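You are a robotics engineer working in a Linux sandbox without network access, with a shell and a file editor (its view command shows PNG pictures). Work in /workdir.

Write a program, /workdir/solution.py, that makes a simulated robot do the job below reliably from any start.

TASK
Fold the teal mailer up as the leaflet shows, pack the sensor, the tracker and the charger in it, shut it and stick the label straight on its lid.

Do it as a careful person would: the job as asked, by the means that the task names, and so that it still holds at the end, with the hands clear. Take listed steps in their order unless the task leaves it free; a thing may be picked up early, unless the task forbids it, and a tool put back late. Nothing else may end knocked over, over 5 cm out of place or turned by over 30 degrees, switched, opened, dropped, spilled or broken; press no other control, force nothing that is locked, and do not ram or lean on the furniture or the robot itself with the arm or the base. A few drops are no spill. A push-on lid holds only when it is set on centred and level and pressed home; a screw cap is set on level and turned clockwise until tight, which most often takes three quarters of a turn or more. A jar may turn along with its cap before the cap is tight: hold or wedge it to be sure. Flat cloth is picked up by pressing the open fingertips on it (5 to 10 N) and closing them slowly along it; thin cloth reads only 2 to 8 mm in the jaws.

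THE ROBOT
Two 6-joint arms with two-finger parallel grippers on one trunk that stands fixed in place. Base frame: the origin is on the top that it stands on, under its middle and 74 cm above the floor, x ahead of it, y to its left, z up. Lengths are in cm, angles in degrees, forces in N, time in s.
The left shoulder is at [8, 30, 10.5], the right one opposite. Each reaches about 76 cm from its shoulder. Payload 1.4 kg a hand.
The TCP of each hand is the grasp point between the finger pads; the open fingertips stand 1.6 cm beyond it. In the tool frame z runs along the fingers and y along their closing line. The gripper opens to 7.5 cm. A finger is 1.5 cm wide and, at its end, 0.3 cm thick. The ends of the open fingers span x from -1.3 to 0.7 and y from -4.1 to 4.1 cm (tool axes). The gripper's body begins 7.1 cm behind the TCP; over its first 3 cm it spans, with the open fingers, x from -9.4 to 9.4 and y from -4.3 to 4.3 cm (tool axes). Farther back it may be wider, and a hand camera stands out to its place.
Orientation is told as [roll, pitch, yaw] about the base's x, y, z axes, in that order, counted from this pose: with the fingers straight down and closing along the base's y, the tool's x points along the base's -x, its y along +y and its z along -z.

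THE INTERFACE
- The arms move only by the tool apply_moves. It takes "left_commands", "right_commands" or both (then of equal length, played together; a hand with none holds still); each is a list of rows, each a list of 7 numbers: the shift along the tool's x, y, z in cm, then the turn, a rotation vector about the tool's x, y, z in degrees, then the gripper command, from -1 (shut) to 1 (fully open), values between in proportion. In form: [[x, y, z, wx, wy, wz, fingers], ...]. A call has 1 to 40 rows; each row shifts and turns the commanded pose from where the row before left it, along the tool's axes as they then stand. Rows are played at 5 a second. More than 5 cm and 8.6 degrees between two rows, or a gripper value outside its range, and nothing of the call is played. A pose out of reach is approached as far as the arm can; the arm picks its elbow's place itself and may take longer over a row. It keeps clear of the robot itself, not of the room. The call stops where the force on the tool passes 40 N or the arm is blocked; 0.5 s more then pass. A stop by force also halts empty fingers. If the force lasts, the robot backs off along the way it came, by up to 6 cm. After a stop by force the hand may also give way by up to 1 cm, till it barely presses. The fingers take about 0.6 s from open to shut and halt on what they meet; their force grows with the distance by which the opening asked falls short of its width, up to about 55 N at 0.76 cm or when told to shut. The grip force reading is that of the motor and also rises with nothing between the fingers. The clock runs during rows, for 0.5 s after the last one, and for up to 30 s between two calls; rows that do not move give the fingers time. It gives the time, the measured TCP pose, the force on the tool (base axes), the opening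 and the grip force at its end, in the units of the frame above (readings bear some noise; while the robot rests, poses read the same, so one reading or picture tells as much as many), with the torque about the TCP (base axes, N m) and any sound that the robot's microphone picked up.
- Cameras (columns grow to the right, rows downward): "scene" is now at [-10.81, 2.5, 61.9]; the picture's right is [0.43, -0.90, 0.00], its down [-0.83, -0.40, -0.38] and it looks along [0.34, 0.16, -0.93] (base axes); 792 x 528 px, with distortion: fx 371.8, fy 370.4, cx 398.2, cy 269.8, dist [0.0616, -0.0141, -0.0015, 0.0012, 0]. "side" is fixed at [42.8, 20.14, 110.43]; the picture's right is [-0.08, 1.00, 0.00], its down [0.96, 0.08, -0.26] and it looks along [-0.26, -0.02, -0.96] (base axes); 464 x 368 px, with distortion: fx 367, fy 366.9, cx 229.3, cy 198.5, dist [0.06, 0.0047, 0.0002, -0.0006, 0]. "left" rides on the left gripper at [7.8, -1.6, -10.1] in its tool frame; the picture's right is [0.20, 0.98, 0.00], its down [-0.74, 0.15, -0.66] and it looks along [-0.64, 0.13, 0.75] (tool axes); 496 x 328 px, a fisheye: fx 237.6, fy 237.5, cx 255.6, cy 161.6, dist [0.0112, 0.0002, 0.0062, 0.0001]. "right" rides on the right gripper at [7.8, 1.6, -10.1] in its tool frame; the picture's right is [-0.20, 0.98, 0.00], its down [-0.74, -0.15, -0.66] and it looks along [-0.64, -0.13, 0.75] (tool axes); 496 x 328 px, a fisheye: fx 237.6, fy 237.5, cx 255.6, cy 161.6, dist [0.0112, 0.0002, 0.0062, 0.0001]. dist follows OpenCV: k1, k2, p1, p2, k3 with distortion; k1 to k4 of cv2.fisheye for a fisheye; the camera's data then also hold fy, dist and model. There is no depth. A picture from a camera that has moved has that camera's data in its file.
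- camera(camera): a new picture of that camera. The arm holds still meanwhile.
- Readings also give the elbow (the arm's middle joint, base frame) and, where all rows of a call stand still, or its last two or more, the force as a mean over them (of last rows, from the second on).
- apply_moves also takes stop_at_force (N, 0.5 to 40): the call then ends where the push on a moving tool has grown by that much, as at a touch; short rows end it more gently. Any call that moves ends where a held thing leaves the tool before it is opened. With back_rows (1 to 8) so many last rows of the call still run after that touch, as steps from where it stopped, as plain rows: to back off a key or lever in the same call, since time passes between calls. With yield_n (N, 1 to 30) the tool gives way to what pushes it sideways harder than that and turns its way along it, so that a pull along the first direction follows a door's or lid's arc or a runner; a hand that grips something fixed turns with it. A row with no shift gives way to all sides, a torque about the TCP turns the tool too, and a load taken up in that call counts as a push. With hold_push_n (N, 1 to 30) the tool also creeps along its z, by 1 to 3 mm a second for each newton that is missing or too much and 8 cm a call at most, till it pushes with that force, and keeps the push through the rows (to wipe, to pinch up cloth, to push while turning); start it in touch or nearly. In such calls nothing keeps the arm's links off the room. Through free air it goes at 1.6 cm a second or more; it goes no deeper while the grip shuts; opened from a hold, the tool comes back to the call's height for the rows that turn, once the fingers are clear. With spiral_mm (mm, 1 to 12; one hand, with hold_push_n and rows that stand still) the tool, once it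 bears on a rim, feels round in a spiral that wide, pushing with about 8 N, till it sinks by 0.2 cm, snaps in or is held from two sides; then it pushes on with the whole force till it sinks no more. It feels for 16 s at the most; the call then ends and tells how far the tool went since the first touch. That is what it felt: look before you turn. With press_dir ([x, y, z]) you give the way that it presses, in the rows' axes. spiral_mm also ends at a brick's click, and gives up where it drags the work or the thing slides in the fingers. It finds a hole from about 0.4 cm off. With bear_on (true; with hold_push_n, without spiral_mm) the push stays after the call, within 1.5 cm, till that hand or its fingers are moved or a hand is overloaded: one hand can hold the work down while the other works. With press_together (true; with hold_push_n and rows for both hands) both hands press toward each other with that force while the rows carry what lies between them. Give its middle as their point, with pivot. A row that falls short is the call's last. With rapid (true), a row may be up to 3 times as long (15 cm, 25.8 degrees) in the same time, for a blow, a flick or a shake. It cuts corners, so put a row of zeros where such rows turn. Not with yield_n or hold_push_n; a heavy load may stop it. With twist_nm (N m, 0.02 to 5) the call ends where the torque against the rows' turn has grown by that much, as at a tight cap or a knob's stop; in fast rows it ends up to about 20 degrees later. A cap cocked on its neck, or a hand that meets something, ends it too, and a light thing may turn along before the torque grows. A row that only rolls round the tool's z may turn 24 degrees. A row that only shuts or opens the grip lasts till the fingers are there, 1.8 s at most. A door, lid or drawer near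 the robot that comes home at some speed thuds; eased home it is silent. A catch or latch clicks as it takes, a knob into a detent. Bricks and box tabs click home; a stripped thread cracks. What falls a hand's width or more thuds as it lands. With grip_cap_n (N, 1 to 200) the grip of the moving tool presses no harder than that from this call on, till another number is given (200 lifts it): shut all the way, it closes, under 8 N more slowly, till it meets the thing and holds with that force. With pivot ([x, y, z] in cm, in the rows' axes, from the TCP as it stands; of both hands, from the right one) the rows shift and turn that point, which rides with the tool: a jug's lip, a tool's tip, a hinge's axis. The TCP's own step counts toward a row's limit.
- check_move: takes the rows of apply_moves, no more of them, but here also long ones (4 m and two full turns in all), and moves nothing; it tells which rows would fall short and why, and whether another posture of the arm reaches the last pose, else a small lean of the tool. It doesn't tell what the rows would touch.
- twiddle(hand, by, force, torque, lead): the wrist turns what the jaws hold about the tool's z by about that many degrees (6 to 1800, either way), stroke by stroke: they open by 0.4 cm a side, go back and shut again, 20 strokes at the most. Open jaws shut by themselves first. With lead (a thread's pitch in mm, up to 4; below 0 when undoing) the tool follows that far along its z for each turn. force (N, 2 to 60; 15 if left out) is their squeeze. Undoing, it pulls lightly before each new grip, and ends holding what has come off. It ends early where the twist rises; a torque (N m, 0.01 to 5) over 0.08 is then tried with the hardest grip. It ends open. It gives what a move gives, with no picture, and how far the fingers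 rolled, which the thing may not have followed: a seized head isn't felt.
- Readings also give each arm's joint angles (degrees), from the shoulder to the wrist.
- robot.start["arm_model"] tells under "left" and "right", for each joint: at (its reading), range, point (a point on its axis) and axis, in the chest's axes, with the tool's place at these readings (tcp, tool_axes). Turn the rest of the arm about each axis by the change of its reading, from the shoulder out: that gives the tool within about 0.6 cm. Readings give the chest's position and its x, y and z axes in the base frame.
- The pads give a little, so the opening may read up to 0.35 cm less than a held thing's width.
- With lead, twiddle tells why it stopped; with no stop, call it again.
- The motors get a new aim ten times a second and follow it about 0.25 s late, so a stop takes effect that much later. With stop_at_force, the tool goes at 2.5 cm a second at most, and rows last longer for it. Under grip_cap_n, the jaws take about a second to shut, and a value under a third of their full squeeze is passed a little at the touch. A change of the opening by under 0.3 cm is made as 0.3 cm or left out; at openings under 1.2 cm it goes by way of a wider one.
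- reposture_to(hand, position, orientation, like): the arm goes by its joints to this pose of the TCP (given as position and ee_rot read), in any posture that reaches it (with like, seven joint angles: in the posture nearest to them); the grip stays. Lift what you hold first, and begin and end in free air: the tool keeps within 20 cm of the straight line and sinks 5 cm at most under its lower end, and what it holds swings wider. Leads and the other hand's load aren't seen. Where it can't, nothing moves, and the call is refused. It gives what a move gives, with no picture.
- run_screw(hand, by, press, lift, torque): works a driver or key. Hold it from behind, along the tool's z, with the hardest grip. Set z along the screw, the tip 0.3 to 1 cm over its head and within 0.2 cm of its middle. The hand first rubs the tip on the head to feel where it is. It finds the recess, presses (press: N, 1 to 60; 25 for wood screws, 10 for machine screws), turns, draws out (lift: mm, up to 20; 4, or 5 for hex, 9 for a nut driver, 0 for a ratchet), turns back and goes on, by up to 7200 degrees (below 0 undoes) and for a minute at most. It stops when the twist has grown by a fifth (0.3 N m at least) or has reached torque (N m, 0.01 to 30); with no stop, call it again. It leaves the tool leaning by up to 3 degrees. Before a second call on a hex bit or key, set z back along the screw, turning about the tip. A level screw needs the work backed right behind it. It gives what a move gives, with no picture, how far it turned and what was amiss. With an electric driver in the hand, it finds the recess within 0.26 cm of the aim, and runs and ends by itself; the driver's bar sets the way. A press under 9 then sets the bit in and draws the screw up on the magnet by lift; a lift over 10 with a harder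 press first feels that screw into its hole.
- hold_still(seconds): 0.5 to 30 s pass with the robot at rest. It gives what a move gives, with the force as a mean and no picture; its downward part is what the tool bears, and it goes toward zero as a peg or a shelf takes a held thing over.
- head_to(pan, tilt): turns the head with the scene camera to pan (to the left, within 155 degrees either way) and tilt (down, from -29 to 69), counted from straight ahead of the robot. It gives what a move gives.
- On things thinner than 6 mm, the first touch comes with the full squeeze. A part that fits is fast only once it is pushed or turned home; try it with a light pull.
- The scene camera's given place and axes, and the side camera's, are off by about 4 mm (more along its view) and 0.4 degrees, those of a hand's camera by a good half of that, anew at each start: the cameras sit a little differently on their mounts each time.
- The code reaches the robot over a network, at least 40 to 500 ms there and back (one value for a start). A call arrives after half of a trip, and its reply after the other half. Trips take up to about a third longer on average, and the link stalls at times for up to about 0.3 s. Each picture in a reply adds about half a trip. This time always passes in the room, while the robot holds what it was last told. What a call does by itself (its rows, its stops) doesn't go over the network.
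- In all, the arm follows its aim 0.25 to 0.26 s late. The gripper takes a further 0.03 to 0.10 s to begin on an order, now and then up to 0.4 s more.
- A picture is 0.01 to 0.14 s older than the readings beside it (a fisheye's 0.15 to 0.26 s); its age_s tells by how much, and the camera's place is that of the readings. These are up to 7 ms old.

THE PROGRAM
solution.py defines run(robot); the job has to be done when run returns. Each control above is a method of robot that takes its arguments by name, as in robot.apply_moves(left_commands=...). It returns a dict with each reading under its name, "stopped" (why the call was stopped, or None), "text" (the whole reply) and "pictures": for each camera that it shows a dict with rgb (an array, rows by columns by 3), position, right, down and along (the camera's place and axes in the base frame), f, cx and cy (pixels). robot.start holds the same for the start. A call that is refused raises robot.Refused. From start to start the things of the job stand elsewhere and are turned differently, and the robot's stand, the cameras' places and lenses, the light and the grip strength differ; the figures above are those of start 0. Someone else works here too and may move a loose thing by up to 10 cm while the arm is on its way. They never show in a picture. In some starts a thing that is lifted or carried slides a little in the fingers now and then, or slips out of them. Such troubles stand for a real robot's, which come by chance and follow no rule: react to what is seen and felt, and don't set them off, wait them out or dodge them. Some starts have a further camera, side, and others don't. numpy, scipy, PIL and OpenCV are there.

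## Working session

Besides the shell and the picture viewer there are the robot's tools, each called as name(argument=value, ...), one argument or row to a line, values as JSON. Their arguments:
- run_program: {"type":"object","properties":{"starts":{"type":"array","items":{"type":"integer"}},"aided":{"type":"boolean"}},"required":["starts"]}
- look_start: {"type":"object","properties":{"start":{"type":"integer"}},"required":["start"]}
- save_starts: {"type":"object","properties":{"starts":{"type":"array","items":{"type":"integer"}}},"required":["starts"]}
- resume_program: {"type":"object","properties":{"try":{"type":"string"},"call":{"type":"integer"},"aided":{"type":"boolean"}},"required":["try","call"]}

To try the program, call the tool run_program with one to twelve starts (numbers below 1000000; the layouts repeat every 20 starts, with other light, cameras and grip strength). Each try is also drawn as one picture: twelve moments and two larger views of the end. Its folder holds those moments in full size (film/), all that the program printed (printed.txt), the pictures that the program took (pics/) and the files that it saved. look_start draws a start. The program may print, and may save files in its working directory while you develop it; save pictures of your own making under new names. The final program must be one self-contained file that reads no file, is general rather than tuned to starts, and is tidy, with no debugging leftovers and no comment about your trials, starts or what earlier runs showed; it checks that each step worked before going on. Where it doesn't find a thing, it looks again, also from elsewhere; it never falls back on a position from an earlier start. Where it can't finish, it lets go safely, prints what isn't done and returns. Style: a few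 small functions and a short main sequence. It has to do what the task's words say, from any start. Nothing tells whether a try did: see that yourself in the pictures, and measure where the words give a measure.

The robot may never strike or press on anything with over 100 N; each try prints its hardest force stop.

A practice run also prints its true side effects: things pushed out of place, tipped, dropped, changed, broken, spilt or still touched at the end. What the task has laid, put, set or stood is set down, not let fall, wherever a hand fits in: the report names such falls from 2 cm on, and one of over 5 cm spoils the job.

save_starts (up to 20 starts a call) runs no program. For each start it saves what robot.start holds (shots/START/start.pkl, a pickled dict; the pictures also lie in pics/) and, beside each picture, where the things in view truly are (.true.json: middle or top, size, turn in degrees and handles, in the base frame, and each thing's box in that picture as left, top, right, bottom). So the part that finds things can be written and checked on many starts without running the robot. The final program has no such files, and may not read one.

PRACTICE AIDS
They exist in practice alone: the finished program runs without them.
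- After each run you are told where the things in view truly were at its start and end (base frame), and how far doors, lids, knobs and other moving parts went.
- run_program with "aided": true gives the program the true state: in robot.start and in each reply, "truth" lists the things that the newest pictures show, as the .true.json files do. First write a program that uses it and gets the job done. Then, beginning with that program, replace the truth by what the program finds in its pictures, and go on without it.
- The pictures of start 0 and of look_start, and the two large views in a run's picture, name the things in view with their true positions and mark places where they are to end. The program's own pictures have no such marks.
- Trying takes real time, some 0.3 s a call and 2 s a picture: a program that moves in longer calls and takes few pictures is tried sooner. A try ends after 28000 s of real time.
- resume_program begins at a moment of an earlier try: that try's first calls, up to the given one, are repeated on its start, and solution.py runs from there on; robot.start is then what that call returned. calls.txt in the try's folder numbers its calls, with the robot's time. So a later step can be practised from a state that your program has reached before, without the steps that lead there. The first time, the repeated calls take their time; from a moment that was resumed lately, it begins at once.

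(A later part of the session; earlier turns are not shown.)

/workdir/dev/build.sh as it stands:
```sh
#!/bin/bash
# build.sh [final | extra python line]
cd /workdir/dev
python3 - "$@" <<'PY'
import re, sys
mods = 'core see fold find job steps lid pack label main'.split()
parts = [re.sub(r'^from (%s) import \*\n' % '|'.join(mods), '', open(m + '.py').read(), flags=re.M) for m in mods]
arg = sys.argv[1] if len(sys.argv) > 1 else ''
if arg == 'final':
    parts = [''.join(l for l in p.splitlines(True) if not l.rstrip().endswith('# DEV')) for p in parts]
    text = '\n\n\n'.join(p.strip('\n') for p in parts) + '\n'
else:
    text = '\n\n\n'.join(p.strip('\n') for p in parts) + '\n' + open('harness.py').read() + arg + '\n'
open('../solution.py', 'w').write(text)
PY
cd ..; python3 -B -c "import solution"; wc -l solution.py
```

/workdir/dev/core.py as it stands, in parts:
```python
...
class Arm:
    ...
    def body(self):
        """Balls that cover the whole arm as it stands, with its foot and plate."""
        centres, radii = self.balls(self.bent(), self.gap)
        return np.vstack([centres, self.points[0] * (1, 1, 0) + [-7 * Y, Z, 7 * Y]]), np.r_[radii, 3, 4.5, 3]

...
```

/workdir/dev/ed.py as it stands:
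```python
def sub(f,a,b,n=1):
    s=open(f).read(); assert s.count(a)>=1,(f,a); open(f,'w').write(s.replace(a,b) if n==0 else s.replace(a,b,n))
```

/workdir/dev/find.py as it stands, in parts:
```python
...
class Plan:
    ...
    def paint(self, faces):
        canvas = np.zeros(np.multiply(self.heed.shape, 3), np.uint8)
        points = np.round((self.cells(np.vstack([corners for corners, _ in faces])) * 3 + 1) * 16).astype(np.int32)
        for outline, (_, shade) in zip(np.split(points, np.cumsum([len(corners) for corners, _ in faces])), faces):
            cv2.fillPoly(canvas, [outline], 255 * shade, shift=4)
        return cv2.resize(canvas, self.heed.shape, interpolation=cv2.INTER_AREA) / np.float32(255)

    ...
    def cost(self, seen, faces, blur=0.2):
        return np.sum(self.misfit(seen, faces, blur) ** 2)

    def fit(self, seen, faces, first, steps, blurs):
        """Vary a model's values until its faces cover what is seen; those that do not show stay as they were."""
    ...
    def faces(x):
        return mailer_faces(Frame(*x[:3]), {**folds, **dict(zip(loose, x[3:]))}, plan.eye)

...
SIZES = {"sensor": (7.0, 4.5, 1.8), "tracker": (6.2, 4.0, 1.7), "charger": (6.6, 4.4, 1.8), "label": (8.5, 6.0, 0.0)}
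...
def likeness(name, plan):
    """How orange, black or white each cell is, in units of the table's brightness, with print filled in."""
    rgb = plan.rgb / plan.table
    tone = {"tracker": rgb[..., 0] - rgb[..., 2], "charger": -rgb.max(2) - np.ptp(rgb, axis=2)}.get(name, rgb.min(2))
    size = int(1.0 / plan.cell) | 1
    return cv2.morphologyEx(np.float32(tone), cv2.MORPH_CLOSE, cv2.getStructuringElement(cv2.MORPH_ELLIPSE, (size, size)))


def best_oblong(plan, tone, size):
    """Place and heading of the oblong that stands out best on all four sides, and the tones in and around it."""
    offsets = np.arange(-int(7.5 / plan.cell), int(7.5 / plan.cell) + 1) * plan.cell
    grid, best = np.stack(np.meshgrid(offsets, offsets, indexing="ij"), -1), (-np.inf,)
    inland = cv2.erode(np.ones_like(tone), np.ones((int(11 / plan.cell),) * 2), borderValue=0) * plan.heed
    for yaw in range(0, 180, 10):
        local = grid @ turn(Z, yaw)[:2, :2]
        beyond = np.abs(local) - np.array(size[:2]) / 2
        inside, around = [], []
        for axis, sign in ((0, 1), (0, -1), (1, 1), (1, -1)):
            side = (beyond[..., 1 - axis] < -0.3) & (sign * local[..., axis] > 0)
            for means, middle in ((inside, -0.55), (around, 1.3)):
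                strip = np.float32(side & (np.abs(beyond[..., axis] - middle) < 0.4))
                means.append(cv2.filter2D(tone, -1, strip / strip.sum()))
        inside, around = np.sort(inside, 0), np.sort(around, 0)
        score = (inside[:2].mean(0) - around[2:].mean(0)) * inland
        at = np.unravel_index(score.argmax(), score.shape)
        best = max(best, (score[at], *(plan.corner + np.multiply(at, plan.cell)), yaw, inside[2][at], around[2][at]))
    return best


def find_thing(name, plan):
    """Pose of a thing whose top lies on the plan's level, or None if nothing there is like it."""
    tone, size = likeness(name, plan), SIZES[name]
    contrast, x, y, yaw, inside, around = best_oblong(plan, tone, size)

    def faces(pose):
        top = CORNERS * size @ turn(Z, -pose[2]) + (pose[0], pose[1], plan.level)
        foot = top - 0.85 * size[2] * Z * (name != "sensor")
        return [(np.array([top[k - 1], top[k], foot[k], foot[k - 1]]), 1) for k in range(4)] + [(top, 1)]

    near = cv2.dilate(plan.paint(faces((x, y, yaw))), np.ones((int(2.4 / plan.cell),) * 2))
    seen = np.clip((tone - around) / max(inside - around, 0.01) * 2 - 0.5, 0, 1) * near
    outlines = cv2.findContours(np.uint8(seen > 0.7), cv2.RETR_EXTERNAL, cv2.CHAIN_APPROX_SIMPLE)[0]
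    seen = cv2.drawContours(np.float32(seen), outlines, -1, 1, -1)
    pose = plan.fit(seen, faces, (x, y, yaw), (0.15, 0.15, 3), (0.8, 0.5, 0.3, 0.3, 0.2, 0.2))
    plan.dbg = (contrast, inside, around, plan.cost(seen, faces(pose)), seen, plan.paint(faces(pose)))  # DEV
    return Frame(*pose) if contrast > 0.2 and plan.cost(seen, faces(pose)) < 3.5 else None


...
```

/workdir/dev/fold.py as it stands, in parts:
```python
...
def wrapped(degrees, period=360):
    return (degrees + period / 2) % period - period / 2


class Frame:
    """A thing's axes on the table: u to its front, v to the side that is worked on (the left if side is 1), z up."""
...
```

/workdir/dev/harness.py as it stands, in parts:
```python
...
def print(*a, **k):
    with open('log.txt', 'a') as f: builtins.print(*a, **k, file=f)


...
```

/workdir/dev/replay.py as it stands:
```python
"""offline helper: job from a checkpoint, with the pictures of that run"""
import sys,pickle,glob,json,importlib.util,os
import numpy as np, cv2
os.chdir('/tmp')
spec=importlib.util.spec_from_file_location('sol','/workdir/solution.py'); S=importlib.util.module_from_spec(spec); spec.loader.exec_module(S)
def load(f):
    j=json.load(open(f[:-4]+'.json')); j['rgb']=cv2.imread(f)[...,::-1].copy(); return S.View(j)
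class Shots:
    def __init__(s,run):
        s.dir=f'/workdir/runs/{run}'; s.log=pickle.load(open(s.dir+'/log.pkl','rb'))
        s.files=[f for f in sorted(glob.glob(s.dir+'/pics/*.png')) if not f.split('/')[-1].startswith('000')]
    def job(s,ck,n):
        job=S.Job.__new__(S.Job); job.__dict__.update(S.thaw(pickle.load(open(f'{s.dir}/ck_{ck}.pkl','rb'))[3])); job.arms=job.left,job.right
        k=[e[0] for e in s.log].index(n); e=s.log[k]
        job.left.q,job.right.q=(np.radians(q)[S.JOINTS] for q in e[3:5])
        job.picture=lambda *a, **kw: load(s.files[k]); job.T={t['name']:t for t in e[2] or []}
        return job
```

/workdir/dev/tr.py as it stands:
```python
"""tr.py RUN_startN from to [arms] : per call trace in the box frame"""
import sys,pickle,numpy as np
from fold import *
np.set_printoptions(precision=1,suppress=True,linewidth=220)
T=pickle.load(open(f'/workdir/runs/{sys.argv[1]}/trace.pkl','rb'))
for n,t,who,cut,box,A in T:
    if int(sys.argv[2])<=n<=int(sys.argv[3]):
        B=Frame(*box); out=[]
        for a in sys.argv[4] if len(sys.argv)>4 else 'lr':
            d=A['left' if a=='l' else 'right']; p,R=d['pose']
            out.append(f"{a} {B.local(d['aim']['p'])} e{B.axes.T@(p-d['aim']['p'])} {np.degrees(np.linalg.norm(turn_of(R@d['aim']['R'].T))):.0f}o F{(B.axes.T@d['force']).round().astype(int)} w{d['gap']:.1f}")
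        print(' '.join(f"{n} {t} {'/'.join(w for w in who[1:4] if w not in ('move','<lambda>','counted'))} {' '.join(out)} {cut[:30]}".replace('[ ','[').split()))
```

View /tmp/m.png

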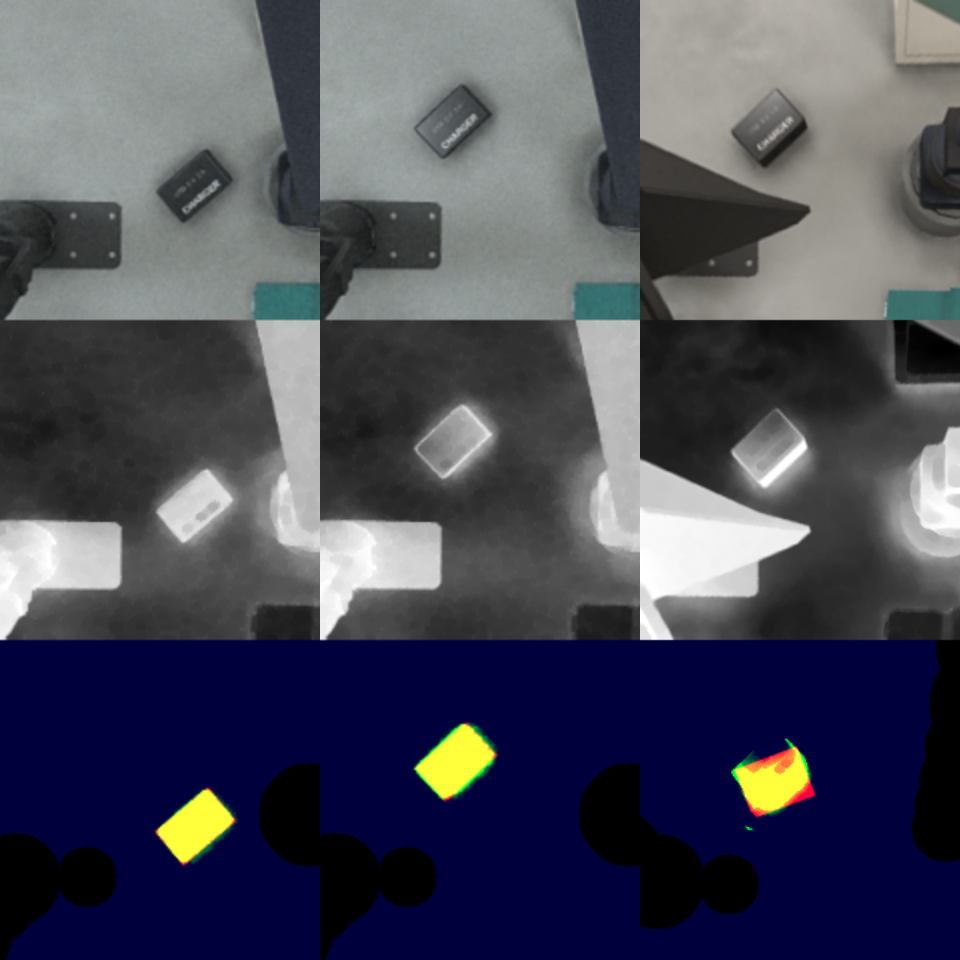

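```bash
cd /workdir/dev; cat > /tmp/e.py <<'E'
from ed import sub
sub('find.py','''"charger": -rgb.max(2) - np.ptp(rgb, axis=2)}''','''"charger": np.maximum(-rgb.max(2) - np.ptp(rgb, axis=2), -1.1)}''')
sub('find.py','''def best_oblong(plan, tone, size):
    """Place and heading of the oblong that stands out best on all four sides, and the tones in and around it."""
    offsets = np.arange(-int(7.5 / plan.cell), int(7.5 / plan.cell) + 1) * plan.cell
    grid, best = np.stack(np.meshgrid(offsets, offsets, indexing="ij"), -1), (-np.inf,)
''','''def oblongs(plan, tone, size):
    """Pose of the few oblongs that stand out on all four sides, the best first, with the tones in and around them."""
    offsets = np.arange(-int(7.5 / plan.cell), int(7.5 / plan.cell) + 1) * plan.cell
    grid, best = np.stack(np.meshgrid(offsets, offsets, indexing="ij"), -1), np.zeros((4, *tone.shape))
''')
sub('find.py','''        at = np.unravel_index(score.argmax(), score.shape)
        best = max(best, (score[at], *(plan.corner + np.multiply(at, plan.cell)), yaw, inside[2][at], around[2][at]))
    return best
''','''        best = np.where(score > best[0], [score, np.full_like(score, yaw), inside[2], around[2]], best)
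    for _ in range(4):
        at = np.unravel_index(best[0].argmax(), tone.shape)
        score, yaw, inside, around = best[:, at[0], at[1]]
        if score < 0.15:
            return
        yield (*(plan.corner + np.multiply(at, plan.cell)), yaw), inside, around
        cv2.circle(best[0], at[::-1], int(4 / plan.cell), 0, -1)
''')
sub('find.py','''    contrast, x, y, yaw, inside, around = best_oblong(plan, tone, size)
''','')
sub('find.py','''    near = cv2.dilate(plan.paint(faces((x, y, yaw))), np.ones((int(2.4 / plan.cell),) * 2))
    seen = np.clip((tone - around) / max(inside - around, 0.01) * 2 - 0.5, 0, 1) * near
    outlines = cv2.findContours(np.uint8(seen > 0.7), cv2.RETR_EXTERNAL, cv2.CHAIN_APPROX_SIMPLE)[0]
    seen = cv2.drawContours(np.float32(seen), outlines, -1, 1, -1)
    pose = plan.fit(seen, faces, (x, y, yaw), (0.15, 0.15, 3), (0.8, 0.5, 0.3, 0.3, 0.2, 0.2))
    plan.dbg = (contrast, inside, around, plan.cost(seen, faces(pose)), seen, plan.paint(faces(pose)))  # DEV
    return Frame(*pose) if contrast > 0.2 and plan.cost(seen, faces(pose)) < 3.5 else None
''','''    plan.tried = []  # DEV
    for pose, inside, around in oblongs(plan, tone, size):
        near = cv2.dilate(plan.paint(faces(pose)), np.ones((int(2.4 / plan.cell),) * 2))
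        seen = np.clip((tone - around) / max(inside - around, 0.01) * 2 - 0.5, 0, 1) * near
        outlines = cv2.findContours(np.uint8(seen > 0.7), cv2.RETR_EXTERNAL, cv2.CHAIN_APPROX_SIMPLE)[0]
        seen = cv2.drawContours(np.float32(seen), outlines, -1, 1, -1)
        pose = plan.fit(seen, faces, pose, (0.15, 0.15, 3), (0.8, 0.5, 0.3, 0.3, 0.2, 0.2))
        plan.tried += [np.round([*pose, inside, around, plan.cost(seen, faces(pose))], 2).tolist()]  # DEV
        if plan.cost(seen, faces(pose)) < 3.5:
            return Frame(*pose)
    return None
''')
E
PYTHONPATH=. python3 /tmp/e.py && ./build.sh && cat > rf.py <<'E'
"""regression of find_thing over logged F lines: rf.py RUN"""
import sys,re,glob; from multiprocessing import Pool
from replay import *
def one(run):
    sh=Shots(run); out=[]; ck='1_0'
    for line in open(sh.dir+'/log.txt'):
        m=re.match(r'== (\d+)\.(\d+)',line)
        if m: ck=f'{m[1]}_{m[2]}'
        m=re.match(r'  F (\d+) (\w+) (\w+) (.*)',line)
        if not m or m[2]=='label': continue
        n,name=int(m[1]),m[2]
        try: job=sh.job(ck,n)
        except Exception as e: out.append(f'{run} {n} ERR {e}'); continue
        job.left.gap=job.right.gap=7.5
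        t=job.T.get(name); arm=None if m[3]=='scene' else job.right
        plan=job.plan((17,-8),38,S.SIZES[name][2],arm) if not arm or not t else job.plan(t['centre'][:2],16,S.SIZES[name][2],arm)
        f=S.find_thing(name,plan)
        err=None if not(f and t) else np.round([f.x-t['centre'][0],f.y-t['centre'][1],S.wrapped(f.yaw-t['yaw'],180)],1)
        bad=(f and not t) or (t and not f) or (err is not None and (np.abs(err)>(1,1,6)).any())
        out.append(f"{run} {ck} {n} {name} {m[3]} true {t and t['centre']} err {err} old {m[4][:22]} tried {plan.tried}" if bad else None)
    return out
if __name__=='__main__':
    runs=[d.split('/')[-1] for r in sys.argv[1:] for d in sorted(glob.glob(f'/workdir/runs/{r}_start*')) if glob.glob(d+'/log.pkl')]
    R=sum(Pool().map(one,runs),[]); print(len(R),'cases'); print(*[r[:260] for r in R if r],sep='\n')
E
nproc; time OMP_NUM_THREADS=1 python3 rf.py 049 050
```

```text
1792 solution.py
2
540 cases
049_start1 5_3 409 sensor scene true [29.8, -2.6, 1.2] err None old None true [29.8, -2.6, tried [[30.16, -3.89, 138.28, 0.79, 0.27, 7.02], [28.82, -36.95, 14.43, 0.76, 0.53, 9.03]]
049_start1 6_1 415 charger right true [30.3, -28.0, 0.9] err [-1.1  0.1  0.5] old None true [30.3, -28.0 tried [[29.24, -27.89, -0.52, -0.32, -0.72, 1.63]]
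049_start1 6_1 432 charger scene true [21.6, -9.1, 1.2] err [-15.8 -30.   47.2] old None true [21.6, -9.1, tried [[5.8, -39.14, 172.24, -0.49, -1.06, 1.89]]
049_start11 5_3 407 sensor scene true [29.7, -2.6, 1.2] err None old None true [29.7, -2.6, tried [[29.99, -3.67, 140.75, 0.79, 0.27, 7.11]]
049_start11 6_1 428 charger scene true [21.0, -8.2, 1.2] err None old None true [21.0, -8.2, tried [[24.39, -12.1, 131.82, -0.47, -0.71, 6.95], [36.16, -5.7, 6.74, -0.53, -0.79, 10.75]]
049_start11 6_2 450 tracker scene true [25.4, -5.5, 1.2] err [ 0.4 -0.6  7.7] old [ 25.8  -6.1 133.7] er tried [[25.77, -6.11, 133.67, 0.6, -0.14, 3.21]]
049_start16 6_1 397 charger scene true [20.5, -5.0, 1.2] err None old None true [20.5, -5.0, tried [[21.18, -5.78, 82.29, -0.52, -0.94, 8.95], [33.16, -10.17, 18.08, -0.53, -0.85, 6.62]]
049_start17 6_1 409 charger right true [29.8, -28.5, 0.9] err None old None true [29.8, -28.5 tried [[29.25, -29.02, 128.1, -0.41, -0.89, 6.52], [27.38, -38.84, 160.35, -0.8, -1.04, 18.47]]
049_start17 6_1 426 charger scene true [21.2, -8.7, 1.2] err [-15.4 -30.4  48.1] old None true [21.2, -8.7, tried [[23.8, -11.75, 128.6, -0.38, -0.82, 4.83], [5.77, -39.11, 173.06, -0.51, -1.08, 2.3]]
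049_start18 5_3 404 sensor scene true [29.1, -2.7, 1.2] err None old None true [29.1, -2.7, tried [[29.19, -3.39, 136.89, 0.91, 0.27, 4.37], [28.15, -36.78, 19.91, 0.79, 0.54, 9.94]]
049_start18 6_1 426 charger scene true [20.4, -8.0, 1.2] err None old None true [20.4, -8.0, tried [[23.92, -12.05, 132.54, -0.44, -0.81, 6.63], [35.2, -6.38, 179.58, -0.57, -0.77, 11.42], [-14.13, -40.06, 29.69, -0.87, -1.07, 20.73], [24.4, -41.13, 45.02, -0.
049_start19 5_3 424 sensor scene true [29.8, -2.7, 1.2] err None old None true [29.8, -2.7, tried [[29.99, -3.73, 134.06, 0.83, 0.25, 5.05], [28.5, -37.16, 16.77, 0.74, 0.51, 10.47], [29.75, -33.13, 104.99, 0.73, 0.5, 14.99]]
049_start19 6_1 429 charger right true [30.1, -27.8, 0.9] err [-1.1  0.4  1.6] old None true [30.1, -27.8 tried [[28.99, -27.39, -1.44, -0.39, -0.84, 2.18]]
049_start19 6_1 446 charger scene true [21.4, -8.8, 1.2] err [-16.  -30.4  49.6] old None true [21.4, -8.8, tried [[5.44, -39.17, 174.57, -0.4, -1.07, 2.87]]
049_start22 5_3 405 sensor scene true [29.4, -2.3, 1.2] err None old None true [29.4, -2.3, tried [[29.94, -2.84, 121.84, 0.87, 0.28, 7.69], [29.48, -32.76, 102.96, 0.69, 0.52, 15.91]]
049_start22 6_1 428 charger scene true [20.8, -8.0, 1.2] err None old None true [20.8, -8.0, tried [[35.92, -5.09, 13.53, -0.49, -0.79, 9.37], [23.76, -11.46, 126.77, -0.52, -0.73, 7.98]]
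049_start24 1_2 64 charger right true [2.5, -18.0, 0.9] err None old None true [2.5, -18.0, tried []
049_start24 1_2 82 charger right true [17.2, -13.0, 0.9] err None old None true [17.2, -13.0 tried [[17.43, -13.74, 95.36, -0.4, -0.86, 4.84]]
049_start24 6_1 424 charger scene true [20.9, -8.0, 1.2] err [-15.4 -30.9  47.5] old None true [20.9, -8.0, tried [[23.81, -11.58, 129.89, -0.43, -0.78, 5.89], [5.48, -38.92, 172.5, -0.47, -1.0, 2.01]]
049_start27 5_3 424 sensor scene true [29.9, -2.5, 1.2] err None old None true [29.9, -2.5, tried [[30.09, -2.83, 134.47, 0.82, 0.25, 5.19], [28.54, -36.01, 23.71, 0.69, 0.43, 10.46]]
049_start27 6_1 445 charger scene true [21.3, -8.3, 1.2] err None old None true [21.3, -8.3, tried [[24.26, -11.38, 129.0, -0.42, -0.71, 6.15], [-14.75, -39.25, 22.75, -0.85, -1.03, 20.62], [-8.65, -39.42, 25.24, -0.85, -1.04, 20.46], [-3.54, -39.3, 26.49, -0.
049_start27 6_2 465 tracker scene true [25.6, -5.2, 1.2] err None old None true [25.6, -5.2, tried [[25.86, -5.35, 150.23, 0.51, -0.13, 4.31]]
049_start3 5_3 384 sensor scene true [29.7, -2.6, 1.2] err None old None true [29.7, -2.6, tried [[29.97, -3.61, 133.55, 0.87, 0.27, 4.42], [29.51, -37.28, 33.12, 0.73, 0.45, 10.0], [30.22, -33.33, 111.82, 0.78, 0.46, 17.22]]
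049_start3 6_1 405 charger scene true [21.4, -8.9, 1.2] err [-15.9 -30.4  48.4] old None true [21.4, -8.9, tried [[5.47, -39.25, 172.4, -0.42, -1.04, 1.99]]
049_start5 6_1 397 charger scene true [21.2, -8.5, 1.2] err [-15.6 -30.7  48.2] old None true [21.2, -8.5, tried [[5.56, -39.16, 173.18, -0.44, -0.98, 2.16]]
049_start9 5_3 394 sensor scene true [29.3, -2.8, 1.2] err None old None true [29.3, -2.8, tried [[29.27, -3.41, 136.06, 0.85, 0.27, 5.38], [27.9, -36.47, 8.3, 0.76, 0.53, 9.93]]
049_start9 6_1 416 charger scene true [20.7, -8.4, 1.2] err None old None true [20.7, -8.4, tried [[23.91, -11.96, 134.82, -0.44, -0.78, 6.8], [-4.56, -40.04, 154.77, -0.89, -1.07, 20.98], [-8.86, -40.09, 150.89, -0.88, -1.07, 20.79], [35.28, -5.85, 150.24, -0
050_start18 5_3 411 sensor scene true [29.5, -2.6, 1.2] err None old None true [29.5, -2.6, tried [[29.62, -3.56, 136.68, 0.86, 0.27, 5.76], [28.3, -36.92, 14.74, 0.77, 0.53, 10.0]]
050_start18 6_1 434 charger scene true [20.6, -8.2, 1.2] err None old None true [20.6, -8.2, tried [[24.18, -12.33, 133.17, -0.46, -0.81, 6.89], [34.5, -7.18, 40.8, -0.51, -0.82, 9.4], [-14.21, -40.24, 29.01, -0.88, -1.05, 20.77], [-4.81, -40.27, 30.72, -0.87,
050_start22 5_3 430 sensor scene true [29.5, -2.4, 1.2] err None old None true [29.5, -2.4, tried [[29.79, -2.88, 130.39, 0.83, 0.26, 5.05], [29.08, -32.29, 111.9, 0.7, 0.45, 17.81]]
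050_start22 6_1 451 charger scene true [20.7, -7.9, 1.2] err None old None true [20.7, -7.9, tried [[35.99, -5.22, 9.93, -0.5, -0.8, 9.65], [23.75, -11.3, 125.92, -0.52, -0.75, 8.48]]
050_start27 1_2 67 charger right true [-5.8, -18.5, 0.9] err None old None true [-5.8, -18.5 tried [[-3.19, -16.98, 119.66, -0.6, -1.02, 14.02]]
050_start27 1_2 69 charger right true [-5.8, -18.5, 0.9] err None old None true [-5.8, -18.5 tried [[-4.15, -17.76, 107.02, -0.51, -0.87, 4.08]]
050_start27 1_2 71 charger right true [-5.8, -18.5, 0.9] err None old [ -4.9 -18.5 135.1] er tried [[-4.86, -18.49, 134.58, -0.29, -0.9, 4.46]]
050_start27 1_2 74 charger right true [-5.8, -18.5, 0.9] err None old None true [-5.8, -18.5 tried [[-3.11, -17.09, 116.15, -0.6, -1.03, 13.87]]
050_start27 1_2 76 charger right true [-5.8, -18.5, 0.9] err None old None true [-5.8, -18.5 tried [[-4.24, -17.73, 110.28, -0.52, -0.86, 4.0]]
050_start27 1_2 78 charger right true [-5.8, -18.5, 0.9] err None old None true [-5.8, -18.5 tried [[-5.0, -18.44, 132.08, -0.31, -0.91, 3.72]]
050_start27 1_2 83 charger right true [-5.8, -18.5, 0.9] err None old None true [-5.8, -18.5 tried [[-3.21, -17.0, 121.47, -0.58, -1.01, 14.31]]
050_start27 1_2 85 charger right true [-5.8, -18.5, 0.9] err None old None true [-5.8, -18.5 tried [[-4.15, -17.71, 108.02, -0.51, -0.87, 3.87]]
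050_start27 1_2 87 charger right true [-5.8, -18.5, 0.9] err None old None true [-5.8, -18.5 tried [[-4.95, -18.45, 133.17, -0.26, -0.89, 5.91]]
050_start27 1_2 92 charger right true [-5.8, -18.5, 0.9] err None old None true [-5.8, -18.5 tried [[-3.31, -17.05, 121.07, -0.58, -1.03, 14.07]]
050_start27 1_2 94 charger right true [-5.8, -18.5, 0.9] err None old None true [-5.8, -18.5 tried [[-4.25, -17.74, 109.59, -0.51, -0.87, 3.77]]
050_start27 1_2 96 charger right true [-5.8, -18.5, 0.9] err None old None true [-5.8, -18.5 tried [[-4.9, -18.4, 134.55, -0.26, -0.89, 5.41]]
050_start27 1_2 101 charger right true [-5.8, -18.5, 0.9] err None old None true [-5.8, -18.5 tried [[-3.31, -17.08, 116.43, -0.58, -1.02, 13.88]]
050_start27 1_2 103 charger right true [-5.8, -18.5, 0.9] err None old None true [-5.8, -18.5 tried [[-4.28, -17.71, 109.24, -0.5, -0.86, 3.84]]
050_start27 1_2 110 charger right true [-5.8, -18.5, 0.9] err None old None true [-5.8, -18.5 tried [[-3.19, -16.98, 117.43, -0.6, -1.03, 13.97]]
050_start27 1_2 112 charger right true [-5.8, -18.5, 0.9] err [  1.5   0.7 -20.4] old None true [-5.8, -18.5 tried [[-4.33, -17.77, 113.56, -0.51, -0.87, 2.98]]
050_start27 1_2 119 charger right true [-5.8, -18.5, 0.9] err None old None true [-5.8, -18.5 tried [[-3.36, -17.23, 114.92, -0.65, -1.04, 13.64]]
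050_start27 1_2 121 charger right true [-5.8, -18.5, 0.9] err [  1.4   0.7 -24.2] old [ -4.3 -17.8 110.2] er tried [[-4.37, -17.78, 109.8, -0.51, -0.86, 3.14]]
050_start39 5_3 390 sensor scene true [29.8, -3.0, 1.2] err None old None true [29.8, -3.0, tried [[30.26, -3.94, 134.23, 0.77, 0.23, 4.75], [29.38, -37.05, 20.75, 0.69, 0.49, 11.52], [30.65, -33.12, 103.19, 0.72, 0.49, 15.43]]
050_start39 6_1 414 charger scene true [21.4, -8.3, 1.2] err [-15.6 -30.9  45.9] old None true [21.4, -8.3, tried [[24.61, -12.12, 128.52, -0.45, -0.73, 6.26], [5.8, -39.17, 171.93, -0.45, -1.05, 1.91]]
050_start40 5_3 402 sensor scene true [29.9, -2.2, 1.2] err None old None true [29.9, -2.2, tried [[29.94, -2.87, 132.97, 0.81, 0.23, 5.26], [28.22, -36.55, 9.9, 0.79, 0.5, 8.8], [29.24, -32.28, 119.71, 0.72, 0.39, 16.83]]
050_start40 6_1 446 charger scene true [21.6, -7.2, 1.2] err None old None true [21.6, -7.2, tried [[24.59, -10.21, 138.52, -0.44, -0.72, 8.57], [24.33, -40.35, 36.25, -0.82, -1.03, 12.86], [-2.78, -40.1, 152.78, -0.88, -1.06, 20.95]]
050_start46 6_1 467 charger scene true [20.3, -8.1, 1.2] err None old None true [20.3, -8.1, tried [[23.22, -11.58, 129.67, -0.37, -0.77, 6.07], [-2.91, -39.9, 153.83, -0.87, -1.07, 21.21], [34.65, -5.85, 142.23, -0.52, -0.8, 11.95], [-8.07, -40.07, 150.77, -0
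050_start48 5_3 385 sensor scene true [29.4, -2.3, 1.2] err None old None true [29.4, -2.3, tried [[29.46, -3.31, 135.8, 0.83, 0.25, 6.21], [27.9, -36.59, 6.98, 0.92, 0.5, 9.37], [29.18, -32.66, 115.37, 0.79, 0.43, 16.98]]
050_start48 6_1 405 charger scene true [20.5, -7.7, 1.2] err None old None true [20.5, -7.7, tried [[35.3, -6.1, 17.18, -0.54, -0.83, 9.25], [23.69, -11.73, 131.27, -0.43, -0.75, 7.37], [-14.17, -40.1, 31.15, -0.88, -1.06, 20.82], [-1.62, -39.93, 153.44, -0.88
050_start50 5_3 394 sensor scene true [29.6, -2.2, 1.2] err None old None true [29.6, -2.2, tried [[29.75, -2.94, 138.58, 0.8, 0.25, 7.24], [27.81, -36.25, 7.88, 0.82, 0.48, 8.96]]
050_start50 6_1 399 charger right true [29.9, -28.1, 0.9] err None old None true [29.9, -28.1 tried [[28.65, -28.85, 87.69, -0.44, -0.86, 4.66], [27.26, -38.51, 158.86, -0.79, -1.02, 15.48]]
050_start50 6_1 416 charger scene true [20.7, -8.3, 1.2] err None old None true [20.7, -8.3, tried [[35.79, -5.59, 16.26, -0.5, -0.79, 9.57], [24.11, -39.93, 32.84, -0.82, -1.04, 14.94], [23.71, -11.71, 128.82, -0.48, -0.7, 6.08], [-13.97, -39.76, 29.27, -0.87
050_start52 5_3 472 sensor scene true [28.7, -2.2, 1.2] err None old None true [28.7, -2.2, tried [[28.64, -3.15, 138.34, 0.77, 0.26, 7.03], [28.69, -36.06, 174.57, 0.75, 0.44, 8.13]]
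050_start52 6_1 477 charger right true [29.7, -27.9, 0.9] err None old [ 29.  -27.8  -2.1] er tried [[28.48, -28.75, 86.76, -0.44, -0.87, 4.18], [26.98, -38.38, 160.89, -0.78, -1.0, 15.1]]
050_start52 6_1 494 charger scene true [19.7, -7.8, 1.2] err None old None true [19.7, -7.8, tried [[22.84, -11.7, 132.65, -0.46, -0.73, 9.48], [23.15, -39.96, 34.63, -0.83, -1.02, 12.75], [-14.8, -39.65, 26.49, -0.87, -1.05, 20.11], [-10.24, -39.69, 27.68, -0
050_start52 6_2 518 tracker scene true [24.3, -5.2, 1.2] err None old None true [24.3, -5.2, tried [[24.39, -5.8, 153.94, 0.48, -0.15, 4.32]]
050_start53 1_1 42 tracker right true [15.3, -17.9, 0.8] err [ 1.4  0.9 -0.8] old [ 16.7 -17.  104.9] er tried [[16.73, -17.01, 105.22, 0.9, 0.01, 0.15]]
050_start53 5_3 447 sensor scene true [29.3, -2.2, 1.2] err None old None true [29.3, -2.2, tried [[29.38, -2.97, 135.46, 0.83, 0.27, 4.83], [27.7, -36.49, 14.73, 0.8, 0.53, 10.03]]
050_start53 6_1 470 charger scene true [20.5, -7.7, 1.2] err None old None true [20.5, -7.7, tried [[23.65, -11.77, 130.63, -0.42, -0.75, 7.17], [35.24, -5.58, 144.52, -0.54, -0.79, 12.28], [-14.72, -40.11, 26.09, -0.88, -1.08, 20.22], [-4.98, -39.94, 152.24, 
real	8m40.721s
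user	16m3.454s
sys	0m5.017s
```

```bash
cd /workdir/dev; cat > /tmp/e.py <<'E'
from ed import sub
sub('core.py','''        return np.vstack([centres, self.points[0] * (1, 1, 0) + [-7 * Y, Z, 7 * Y]]), np.r_[radii, 3, 4.5, 3]''',
'''        return np.vstack([centres, self.points[0] * (1, 1, 0) + [-7 * self.side * Y, Z, 9 * self.side * Y]]), np.r_[radii, 3, 4.5, 6]''')
sub('find.py','''        seen = cv2.drawContours(np.float32(seen), outlines, -1, 1, -1)
''','''        seen = cv2.drawContours(np.float32(seen), [cv2.convexHull(outline) for outline in outlines], -1, 1, -1)
''')
sub('rf.py','''        n,name=int(m[1]),m[2]
''','''        n,name=int(m[1]),m[2]
        if not re.search(os.environ.get('ONLY','.'),f'{run} {ck} {n} {name} {m[3]}'): continue
''')
sub('rf.py','''tried {plan.tried}" if bad else None)''','''tried {plan.tried[:2]}" if bad or os.environ.get('ALL') else None)''')
E
PYTHONPATH=. python3 /tmp/e.py && ./build.sh && time ALL=1 ONLY='(6_1 \d+ charger right|start27 1_2 (6|7)\d |start24 1_2 (64|82)|start(1|39) 6_1 .* scene)' OMP_NUM_THREADS=1 python3 rf.py 049 050 | sed -E 's/true [^ ]+ [^ ]+ [^ ]+ //; s/old.*tried//' | cut -c1-150
```

```text
1792 solution.py
39 cases
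049_start1 6_1 411 charger scene err [ 0.1 -0.4 -1.3]  [[30.37, -28.38, -2.31, -0.32, -0.87, 0.19]]
049_start1 6_1 415 charger right err [-1.1  0.1  0.5]  [[29.24, -27.88, -0.55, -0.32, -0.72, 1.24]]
049_start1 6_1 432 charger scene err None  [[24.71, -12.05, 130.25, -0.46, -0.73, 8.23], [24.1, -41.73, 48.51, -0.86, -1.05, 9.99]]
049_start11 6_1 412 charger right err [-0.7 -0.3 -1. ]  [[29.51, -28.36, -0.95, -0.36, -0.87, 1.21]]
049_start16 6_1 379 charger right err [-0.7  0.1 -0.5]  [[28.59, -27.89, -0.5, -0.36, -0.81, 0.98]]
049_start17 6_1 409 charger right err None  [[29.13, -29.15, 113.33, -0.41, -0.89, 6.9], [27.47, -38.85, 158.5, -0.8, -1.04, 16.58]]
049_start18 6_1 409 charger right err [-0.5  0.1 -0.9]  [[29.09, -27.78, -0.89, -0.39, -0.8, 1.05]]
049_start19 6_1 429 charger right err [-1.   0.4  1.6]  [[29.12, -27.4, -1.43, -0.39, -0.84, 0.98]]
049_start22 6_1 410 charger right err [-0.5  0.2  1. ]  [[29.76, -27.89, 0.05, -0.37, -0.89, 0.9]]
049_start24 1_2 64 charger right err None  []
049_start24 1_2 82 charger right err [ 0.2 -0.3  1.5]  [[17.38, -13.32, 93.48, -0.4, -0.86, 0.51]]
049_start24 6_1 408 charger right err [-0.9  0.1 -1.4]  [[29.0, -27.68, -0.38, -0.33, -0.83, 1.03]]
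049_start27 1_2 61 charger right err [ 0.1  0.3 -0.3]  [[0.83, -11.96, 130.71, -0.3, -0.75, 0.25]]
049_start27 1_2 68 charger scene err [-0.1  0.5  0.4]  [[15.98, -11.02, 130.44, -0.3, -0.84, 0.17]]
049_start27 1_2 69 charger scene err [-0.1  0.5  0.3]  [[16.0, -11.0, 130.26, -0.3, -0.84, 0.18]]
049_start27 1_2 72 charger right err None  [[16.25, -10.93, 123.1, -0.3, -0.93, 4.06]]
049_start27 6_1 429 charger right err [-0.5  0.2 -0.4]  [[29.2, -27.88, 0.58, -0.32, -0.75, 0.86]]
049_start3 6_1 389 charger right err [-1.3  0.5 -5.5]  [[28.94, -27.63, -6.5, -0.35, -0.74, 0.97]]
049_start5 6_1 383 charger right err [-0.7 -0.1  1.4]  [[29.72, -28.06, -0.56, -0.35, -0.88, 1.24]]
049_start9 6_1 399 charger right err [-0.6  0.3  0.8]  [[28.85, -27.79, -0.22, -0.32, -0.76, 0.92]]
050_start18 6_1 416 charger right err [-0.7  0.2 -0.9]  [[28.98, -27.79, -0.94, -0.4, -0.83, 0.95]]
050_start22 6_1 435 charger right err [-0.6  0.3 -0.1]  [[29.11, -27.9, -0.07, -0.36, -0.9, 1.13]]
050_start27 1_2 65 charger scene err [-0.1  0.9  0.3]  [[-5.89, -17.61, 134.31, -0.46, -0.92, 1.54]]
050_start27 1_2 67 charger right err None  [[-3.97, -17.43, 115.84, -0.6, -1.02, 5.61]]
050_start27 1_2 69 charger right err [  1.1   0.6 -14.4]  [[-4.65, -17.89, 119.56, -0.51, -0.87, 1.31]]
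050_start27 1_2 71 charger right err [0.9 0.  1.1]  [[-4.87, -18.48, 135.09, -0.29, -0.9, 1.14]]
050_start27 1_2 72 charger scene err [-0.1  0.8 -1.4]  [[-5.86, -17.65, 132.63, -0.47, -0.91, 1.44]]
050_start27 1_2 74 charger right err None  [[-3.69, -17.44, 118.99, -0.6, -1.03, 5.53]]
050_start27 1_2 76 charger right err [ 1.   0.5 -9.1]  [[-4.8, -17.97, 124.86, -0.52, -0.86, 1.84]]
050_start27 1_2 78 charger right err [0.9 0.1 0.6]  [[-4.93, -18.38, 134.63, -0.31, -0.91, 0.98]]
050_start39 6_1 392 charger scene err [ 0.2 -0.2  0. ]  [[31.01, -28.06, -1.0, -0.29, -0.87, 0.44]]
050_start39 6_1 395 charger right err [-0.8  0.2 -0. ]  [[30.01, -27.68, -1.01, -0.41, -0.93, 1.0]]
050_start39 6_1 414 charger scene err None  [[24.42, -11.25, 131.19, -0.45, -0.73, 10.36], [36.09, -6.02, 1.82, -0.49, -0.79, 10.21]]
050_start40 6_1 429 charger right err [-0.6  0.2  0.3]  [[28.89, -27.82, -2.74, -0.37, -0.82, 1.18]]
050_start46 6_1 449 charger right err [-0.4  0.1 -1. ]  [[28.85, -27.8, -0.97, -0.36, -0.8, 1.18]]
050_start48 6_1 390 charger right err [-0.9  0.2 -0.6]  [[28.25, -27.82, -0.61, -0.55, -1.08, 1.31]]
050_start50 6_1 399 charger right err None  [[28.74, -28.87, 85.82, -0.44, -0.86, 4.98], [26.58, -37.57, 168.03, -0.79, -1.02, 11.79]]
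050_start52 6_1 477 charger right err None  [[28.46, -28.77, 86.82, -0.44, -0.87, 4.07], [26.12, -37.49, 167.1, -0.78, -1.0, 11.74]]
050_start53 6_1 452 charger right err [-0.5  0.2 -0.1]  [[29.02, -27.82, -2.15, -0.36, -0.82, 0.89]]
real	0m23.169s
user	0m43.707s
sys	0m0.297s
```

```bash
cd /workdir/dev; sed -n 66,84p ../runs/050_start46/log.txt | grep -v 'stops so far: 1, the hardest at 40 N$' | cut -c1-220; python3 tr.py 050_start46 193 201 | cut -c1-190; echo; sed -n 136,150p ../runs/050_start40/log.txt | cut -c1-200;  python3 tr.py 050_start40 390 400 r | cut -c1-190
```

```text
  l 176 430.8 [1.4] [31.1  0.8 -0.1] err [-0.3  0.1 -0.1]
    pinch 0.2
    181 451.8  l aim [26.8  7.2  4.2] err [ 0.1 -0.  -0.2] [ 0. -0.  2.] F [ 4. -2.  1.] w 0.2
    T 182  box [31.3  0.9  1. ] z 0.2 tilt 0 back 89 lid -48 be+ 157 outer- -2 fe- -40 be- -41
    pinch 0.22
    189 488.6  l aim [35.4  7.2  4.2] err [0.1 0.6 0.2] [ 1. -0. -1.] F [-5.  6. -1.] w 0.22
    T 190  box [31.3  0.9  1. ] z 0.3 tilt 1 front 90 back 88 fe+ 155 be+ 94 fe- -40 be- -41
  L 196 514.2 [1.7] [30.9  1.1  0.9] err [-0.3  0.2 -0.1] front 91/90? fe+ 97/93 fe- -43/-40? back 96/88? lid -59/-48? be+ 92/94 be- -43/-41?
== 3.1 an ear does not stay in call 197 t 516.8 cpu 47
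  l 199 521.4 [1.5] [30.9  1.   0.8] err [-0.3  0.1 -0.2]
Starting this step again: the arm was held up (stopped in row 6 (left hand): the force on the tool passed its limit at 40 N (the readings are from after the stop); the commanded pose is now the measured one).
  L 203 532.6 [1.9] [31.2  0.8 -0.4] err [-0.4  0.1 -0.4] front 91/90? fe+ 99/93 fe- -43/-40 back 97/86? lid -61/-47? be+ 93/94? be- -42/-41?
  AGAIN 2 an ear does not stay in
  l 205 538.5 [2.1] [31.3  0.8 -0.4] err [-0.3  0.1 -0.4]
193 506.8 lift/fold_ear l [2.3 9.2 9.2] e[0.7 -0.4 0.3] 2o F[0 1 -2] w3.5 r [-1. -16. 0.3] e[-0.7 0. 0. ] 1o F[-2 -2 21] w5.0
194 509.1 lift/fold_both l [2.3 9.2 9.2] e[0.1 0. 0.2] 1o F[0 1 -2] w3.5 r [-1. -16. 8.3] e[0.5 0.6 0.4] 3o F[0 0 -1] w5.0
195 514.2 travel/aside l [1.9 33.1 13. ] e[-0. -0.2 -0.3] 0o F[1 -1 -3] w3.5 r [ 1.9 -34.9 13. ] e[-0. 0.2 -0. ] 0o F[-5 3 -3] w5.0
197 516.8 checkpoint/insist/fold_ears l [2.6 32.9 13. ] e[-0.1 -0.1 -0.3] 0o F[1 -2 -2] w3.5 r [ 1.5 -35.1 13. ] e[0. 0.2 -0.1] 0o F[-5 1 -3] w5.0
198 521.4 travel/hover l [-1. 16. 6.3] e[-0.1 0.2 -0.3] 1o F[6 1 1] w5.0 r [ 1.5 -35.1 13. ] e[-0. 0.1 -0. ] 0o F[-4 1 -2] w5.0
200 524.5 fold_both l [-1. 16. 0.3] e[-0.7 0.2 0.5] 2o F[-1 -1 2] w5.0 r [ 1.5 -35.1 13. ] e[0. 0.2 0. ] 0o F[0 0 0] w5.0 stopped in row 6 (left hand):
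201 527.8 let_go/insist l [-1.7 17.9 10. ] e[0.3 -0.3 -0. ] 1o F[0 -1 -3] w7.0 r [ 1.6 -34.9 13. ] e[0. 0. 0.] 0o F[0 1 0] w5.0

  l 368 853.9 [0.8] [ 26.    2.  -42.9] err [-0.5  0.1  0.1]
    pinch 0.21
    376 865.8  r aim [ 28.9 -10.6   3. ] err [-0.  -0.2 -0. ] [-0. -0. -0.] F [-2.  0.  1.] w 0.21
  L 379 871.6 [1.4] [ 25.4  -6.  -54.9] err [-0.4  0.1  1.1] lid -39/-39? tuck 73/74
  F 380 sensor scene [ 20.9 -32.2  98.6] err [-0.2  0.1 -0.4] z 0.9 tilt 0 
  F 383 sensor right [ 20.7 -32.3  99.1] err [-0.4 -0.   0.1] z 0.9 tilt 0 
    387 889.2 sensor r aim [ 20.7 -32.3   0.5] err [-0.1  0.1 -0.1] [ 0.  1. -0.] F [ 1. -3.  5.] w 4.41
     ? IK right 0.3 [ -16.  -24.  125.   86.   73. -116.]
  L 390 892.2 [1.2] [ 25.4  -6.  -54.8] err [-0.4  0.1  1.2] lid -39/-39? tuck 73/74
    397 904.9 down r aim [29.5 -2.7  0.8] err [0.2 0.2 1.4] [ 1. -1.  0.] F [ 0. -3. 19.] w 4.38
     ! 398 906.0 stopped: stopped in row 2 (right hand): the force on the tool passed its limit at 40 N (the reading stops so far: 1, the hardest at 40 N
Starting this step again: the arm was held up (stopped in row 2 (right hand): the force on the tool passed its limit at 40 N (the readings are from after the stop); the commanded pose is now the measu
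     ! 399 908.9 stops so far: 1, the hardest at 40 N
     ! 400 916.6 stops so far: 1, the hardest at 40 N
  L 401 916.6 [7.0, 7.0, 7.1, 7.0] [ 25.9  -5.7 -53.8] err [-0.3  0.2  0.2] lid -39/-40? tuck 73/74 (wing+ 92/84)
391 897.4 travel/put_in r [0.3 4.8 9.8] e[-0. -0.4 -0.2] 1o F[2 -4 -3] w4.4
392 898.7 put_in r [1. 4.4 4.5] e[0.1 -1.3 -0.3] 3o F[-1 0 2] w4.4
393 900.0 set_down/put_in r [-0.4 5.2 2.3] e[0.1 -0.4 0.3] 0o F[1 -1 5] w4.4
394 901.0 settle/set_down r [-0.4 5.2 2.3] e[0.1 -0.4 0.2] 1o F[3 -5 8] w4.4
395 902.3 settle/set_down r [-0.4 5.2 2.3] e[0.1 -0.3 0.3] 0o F[1 -4 9] w4.4
396 903.4 settle/set_down r [-0.4 5.2 2.3] e[0. -0.3 0.2] 0o F[2 -4 7] w4.4
397 904.9 set_down/put_in r [-0.4 5.2 0.8] e[-0.1 0.3 1.4] 1o F[3 -2 19] w4.4
398 906.0 set_down/put_in r [-0.4 5.2 0.8] e[-0. 0.1 0.1] 0o F[0 0 4] w5.2 stopped in row 2 (right hand):
399 908.9 let_go/insist r [0.6 4.7 10. ] e[-0.2 1. -0.7] 1o F[-1 1 -2] w7.2
400 916.6 travel/aside r [27.3 -9.9 13. ] e[-0. -0. -0.2] 0o F[0 1 -3] w7.2
```

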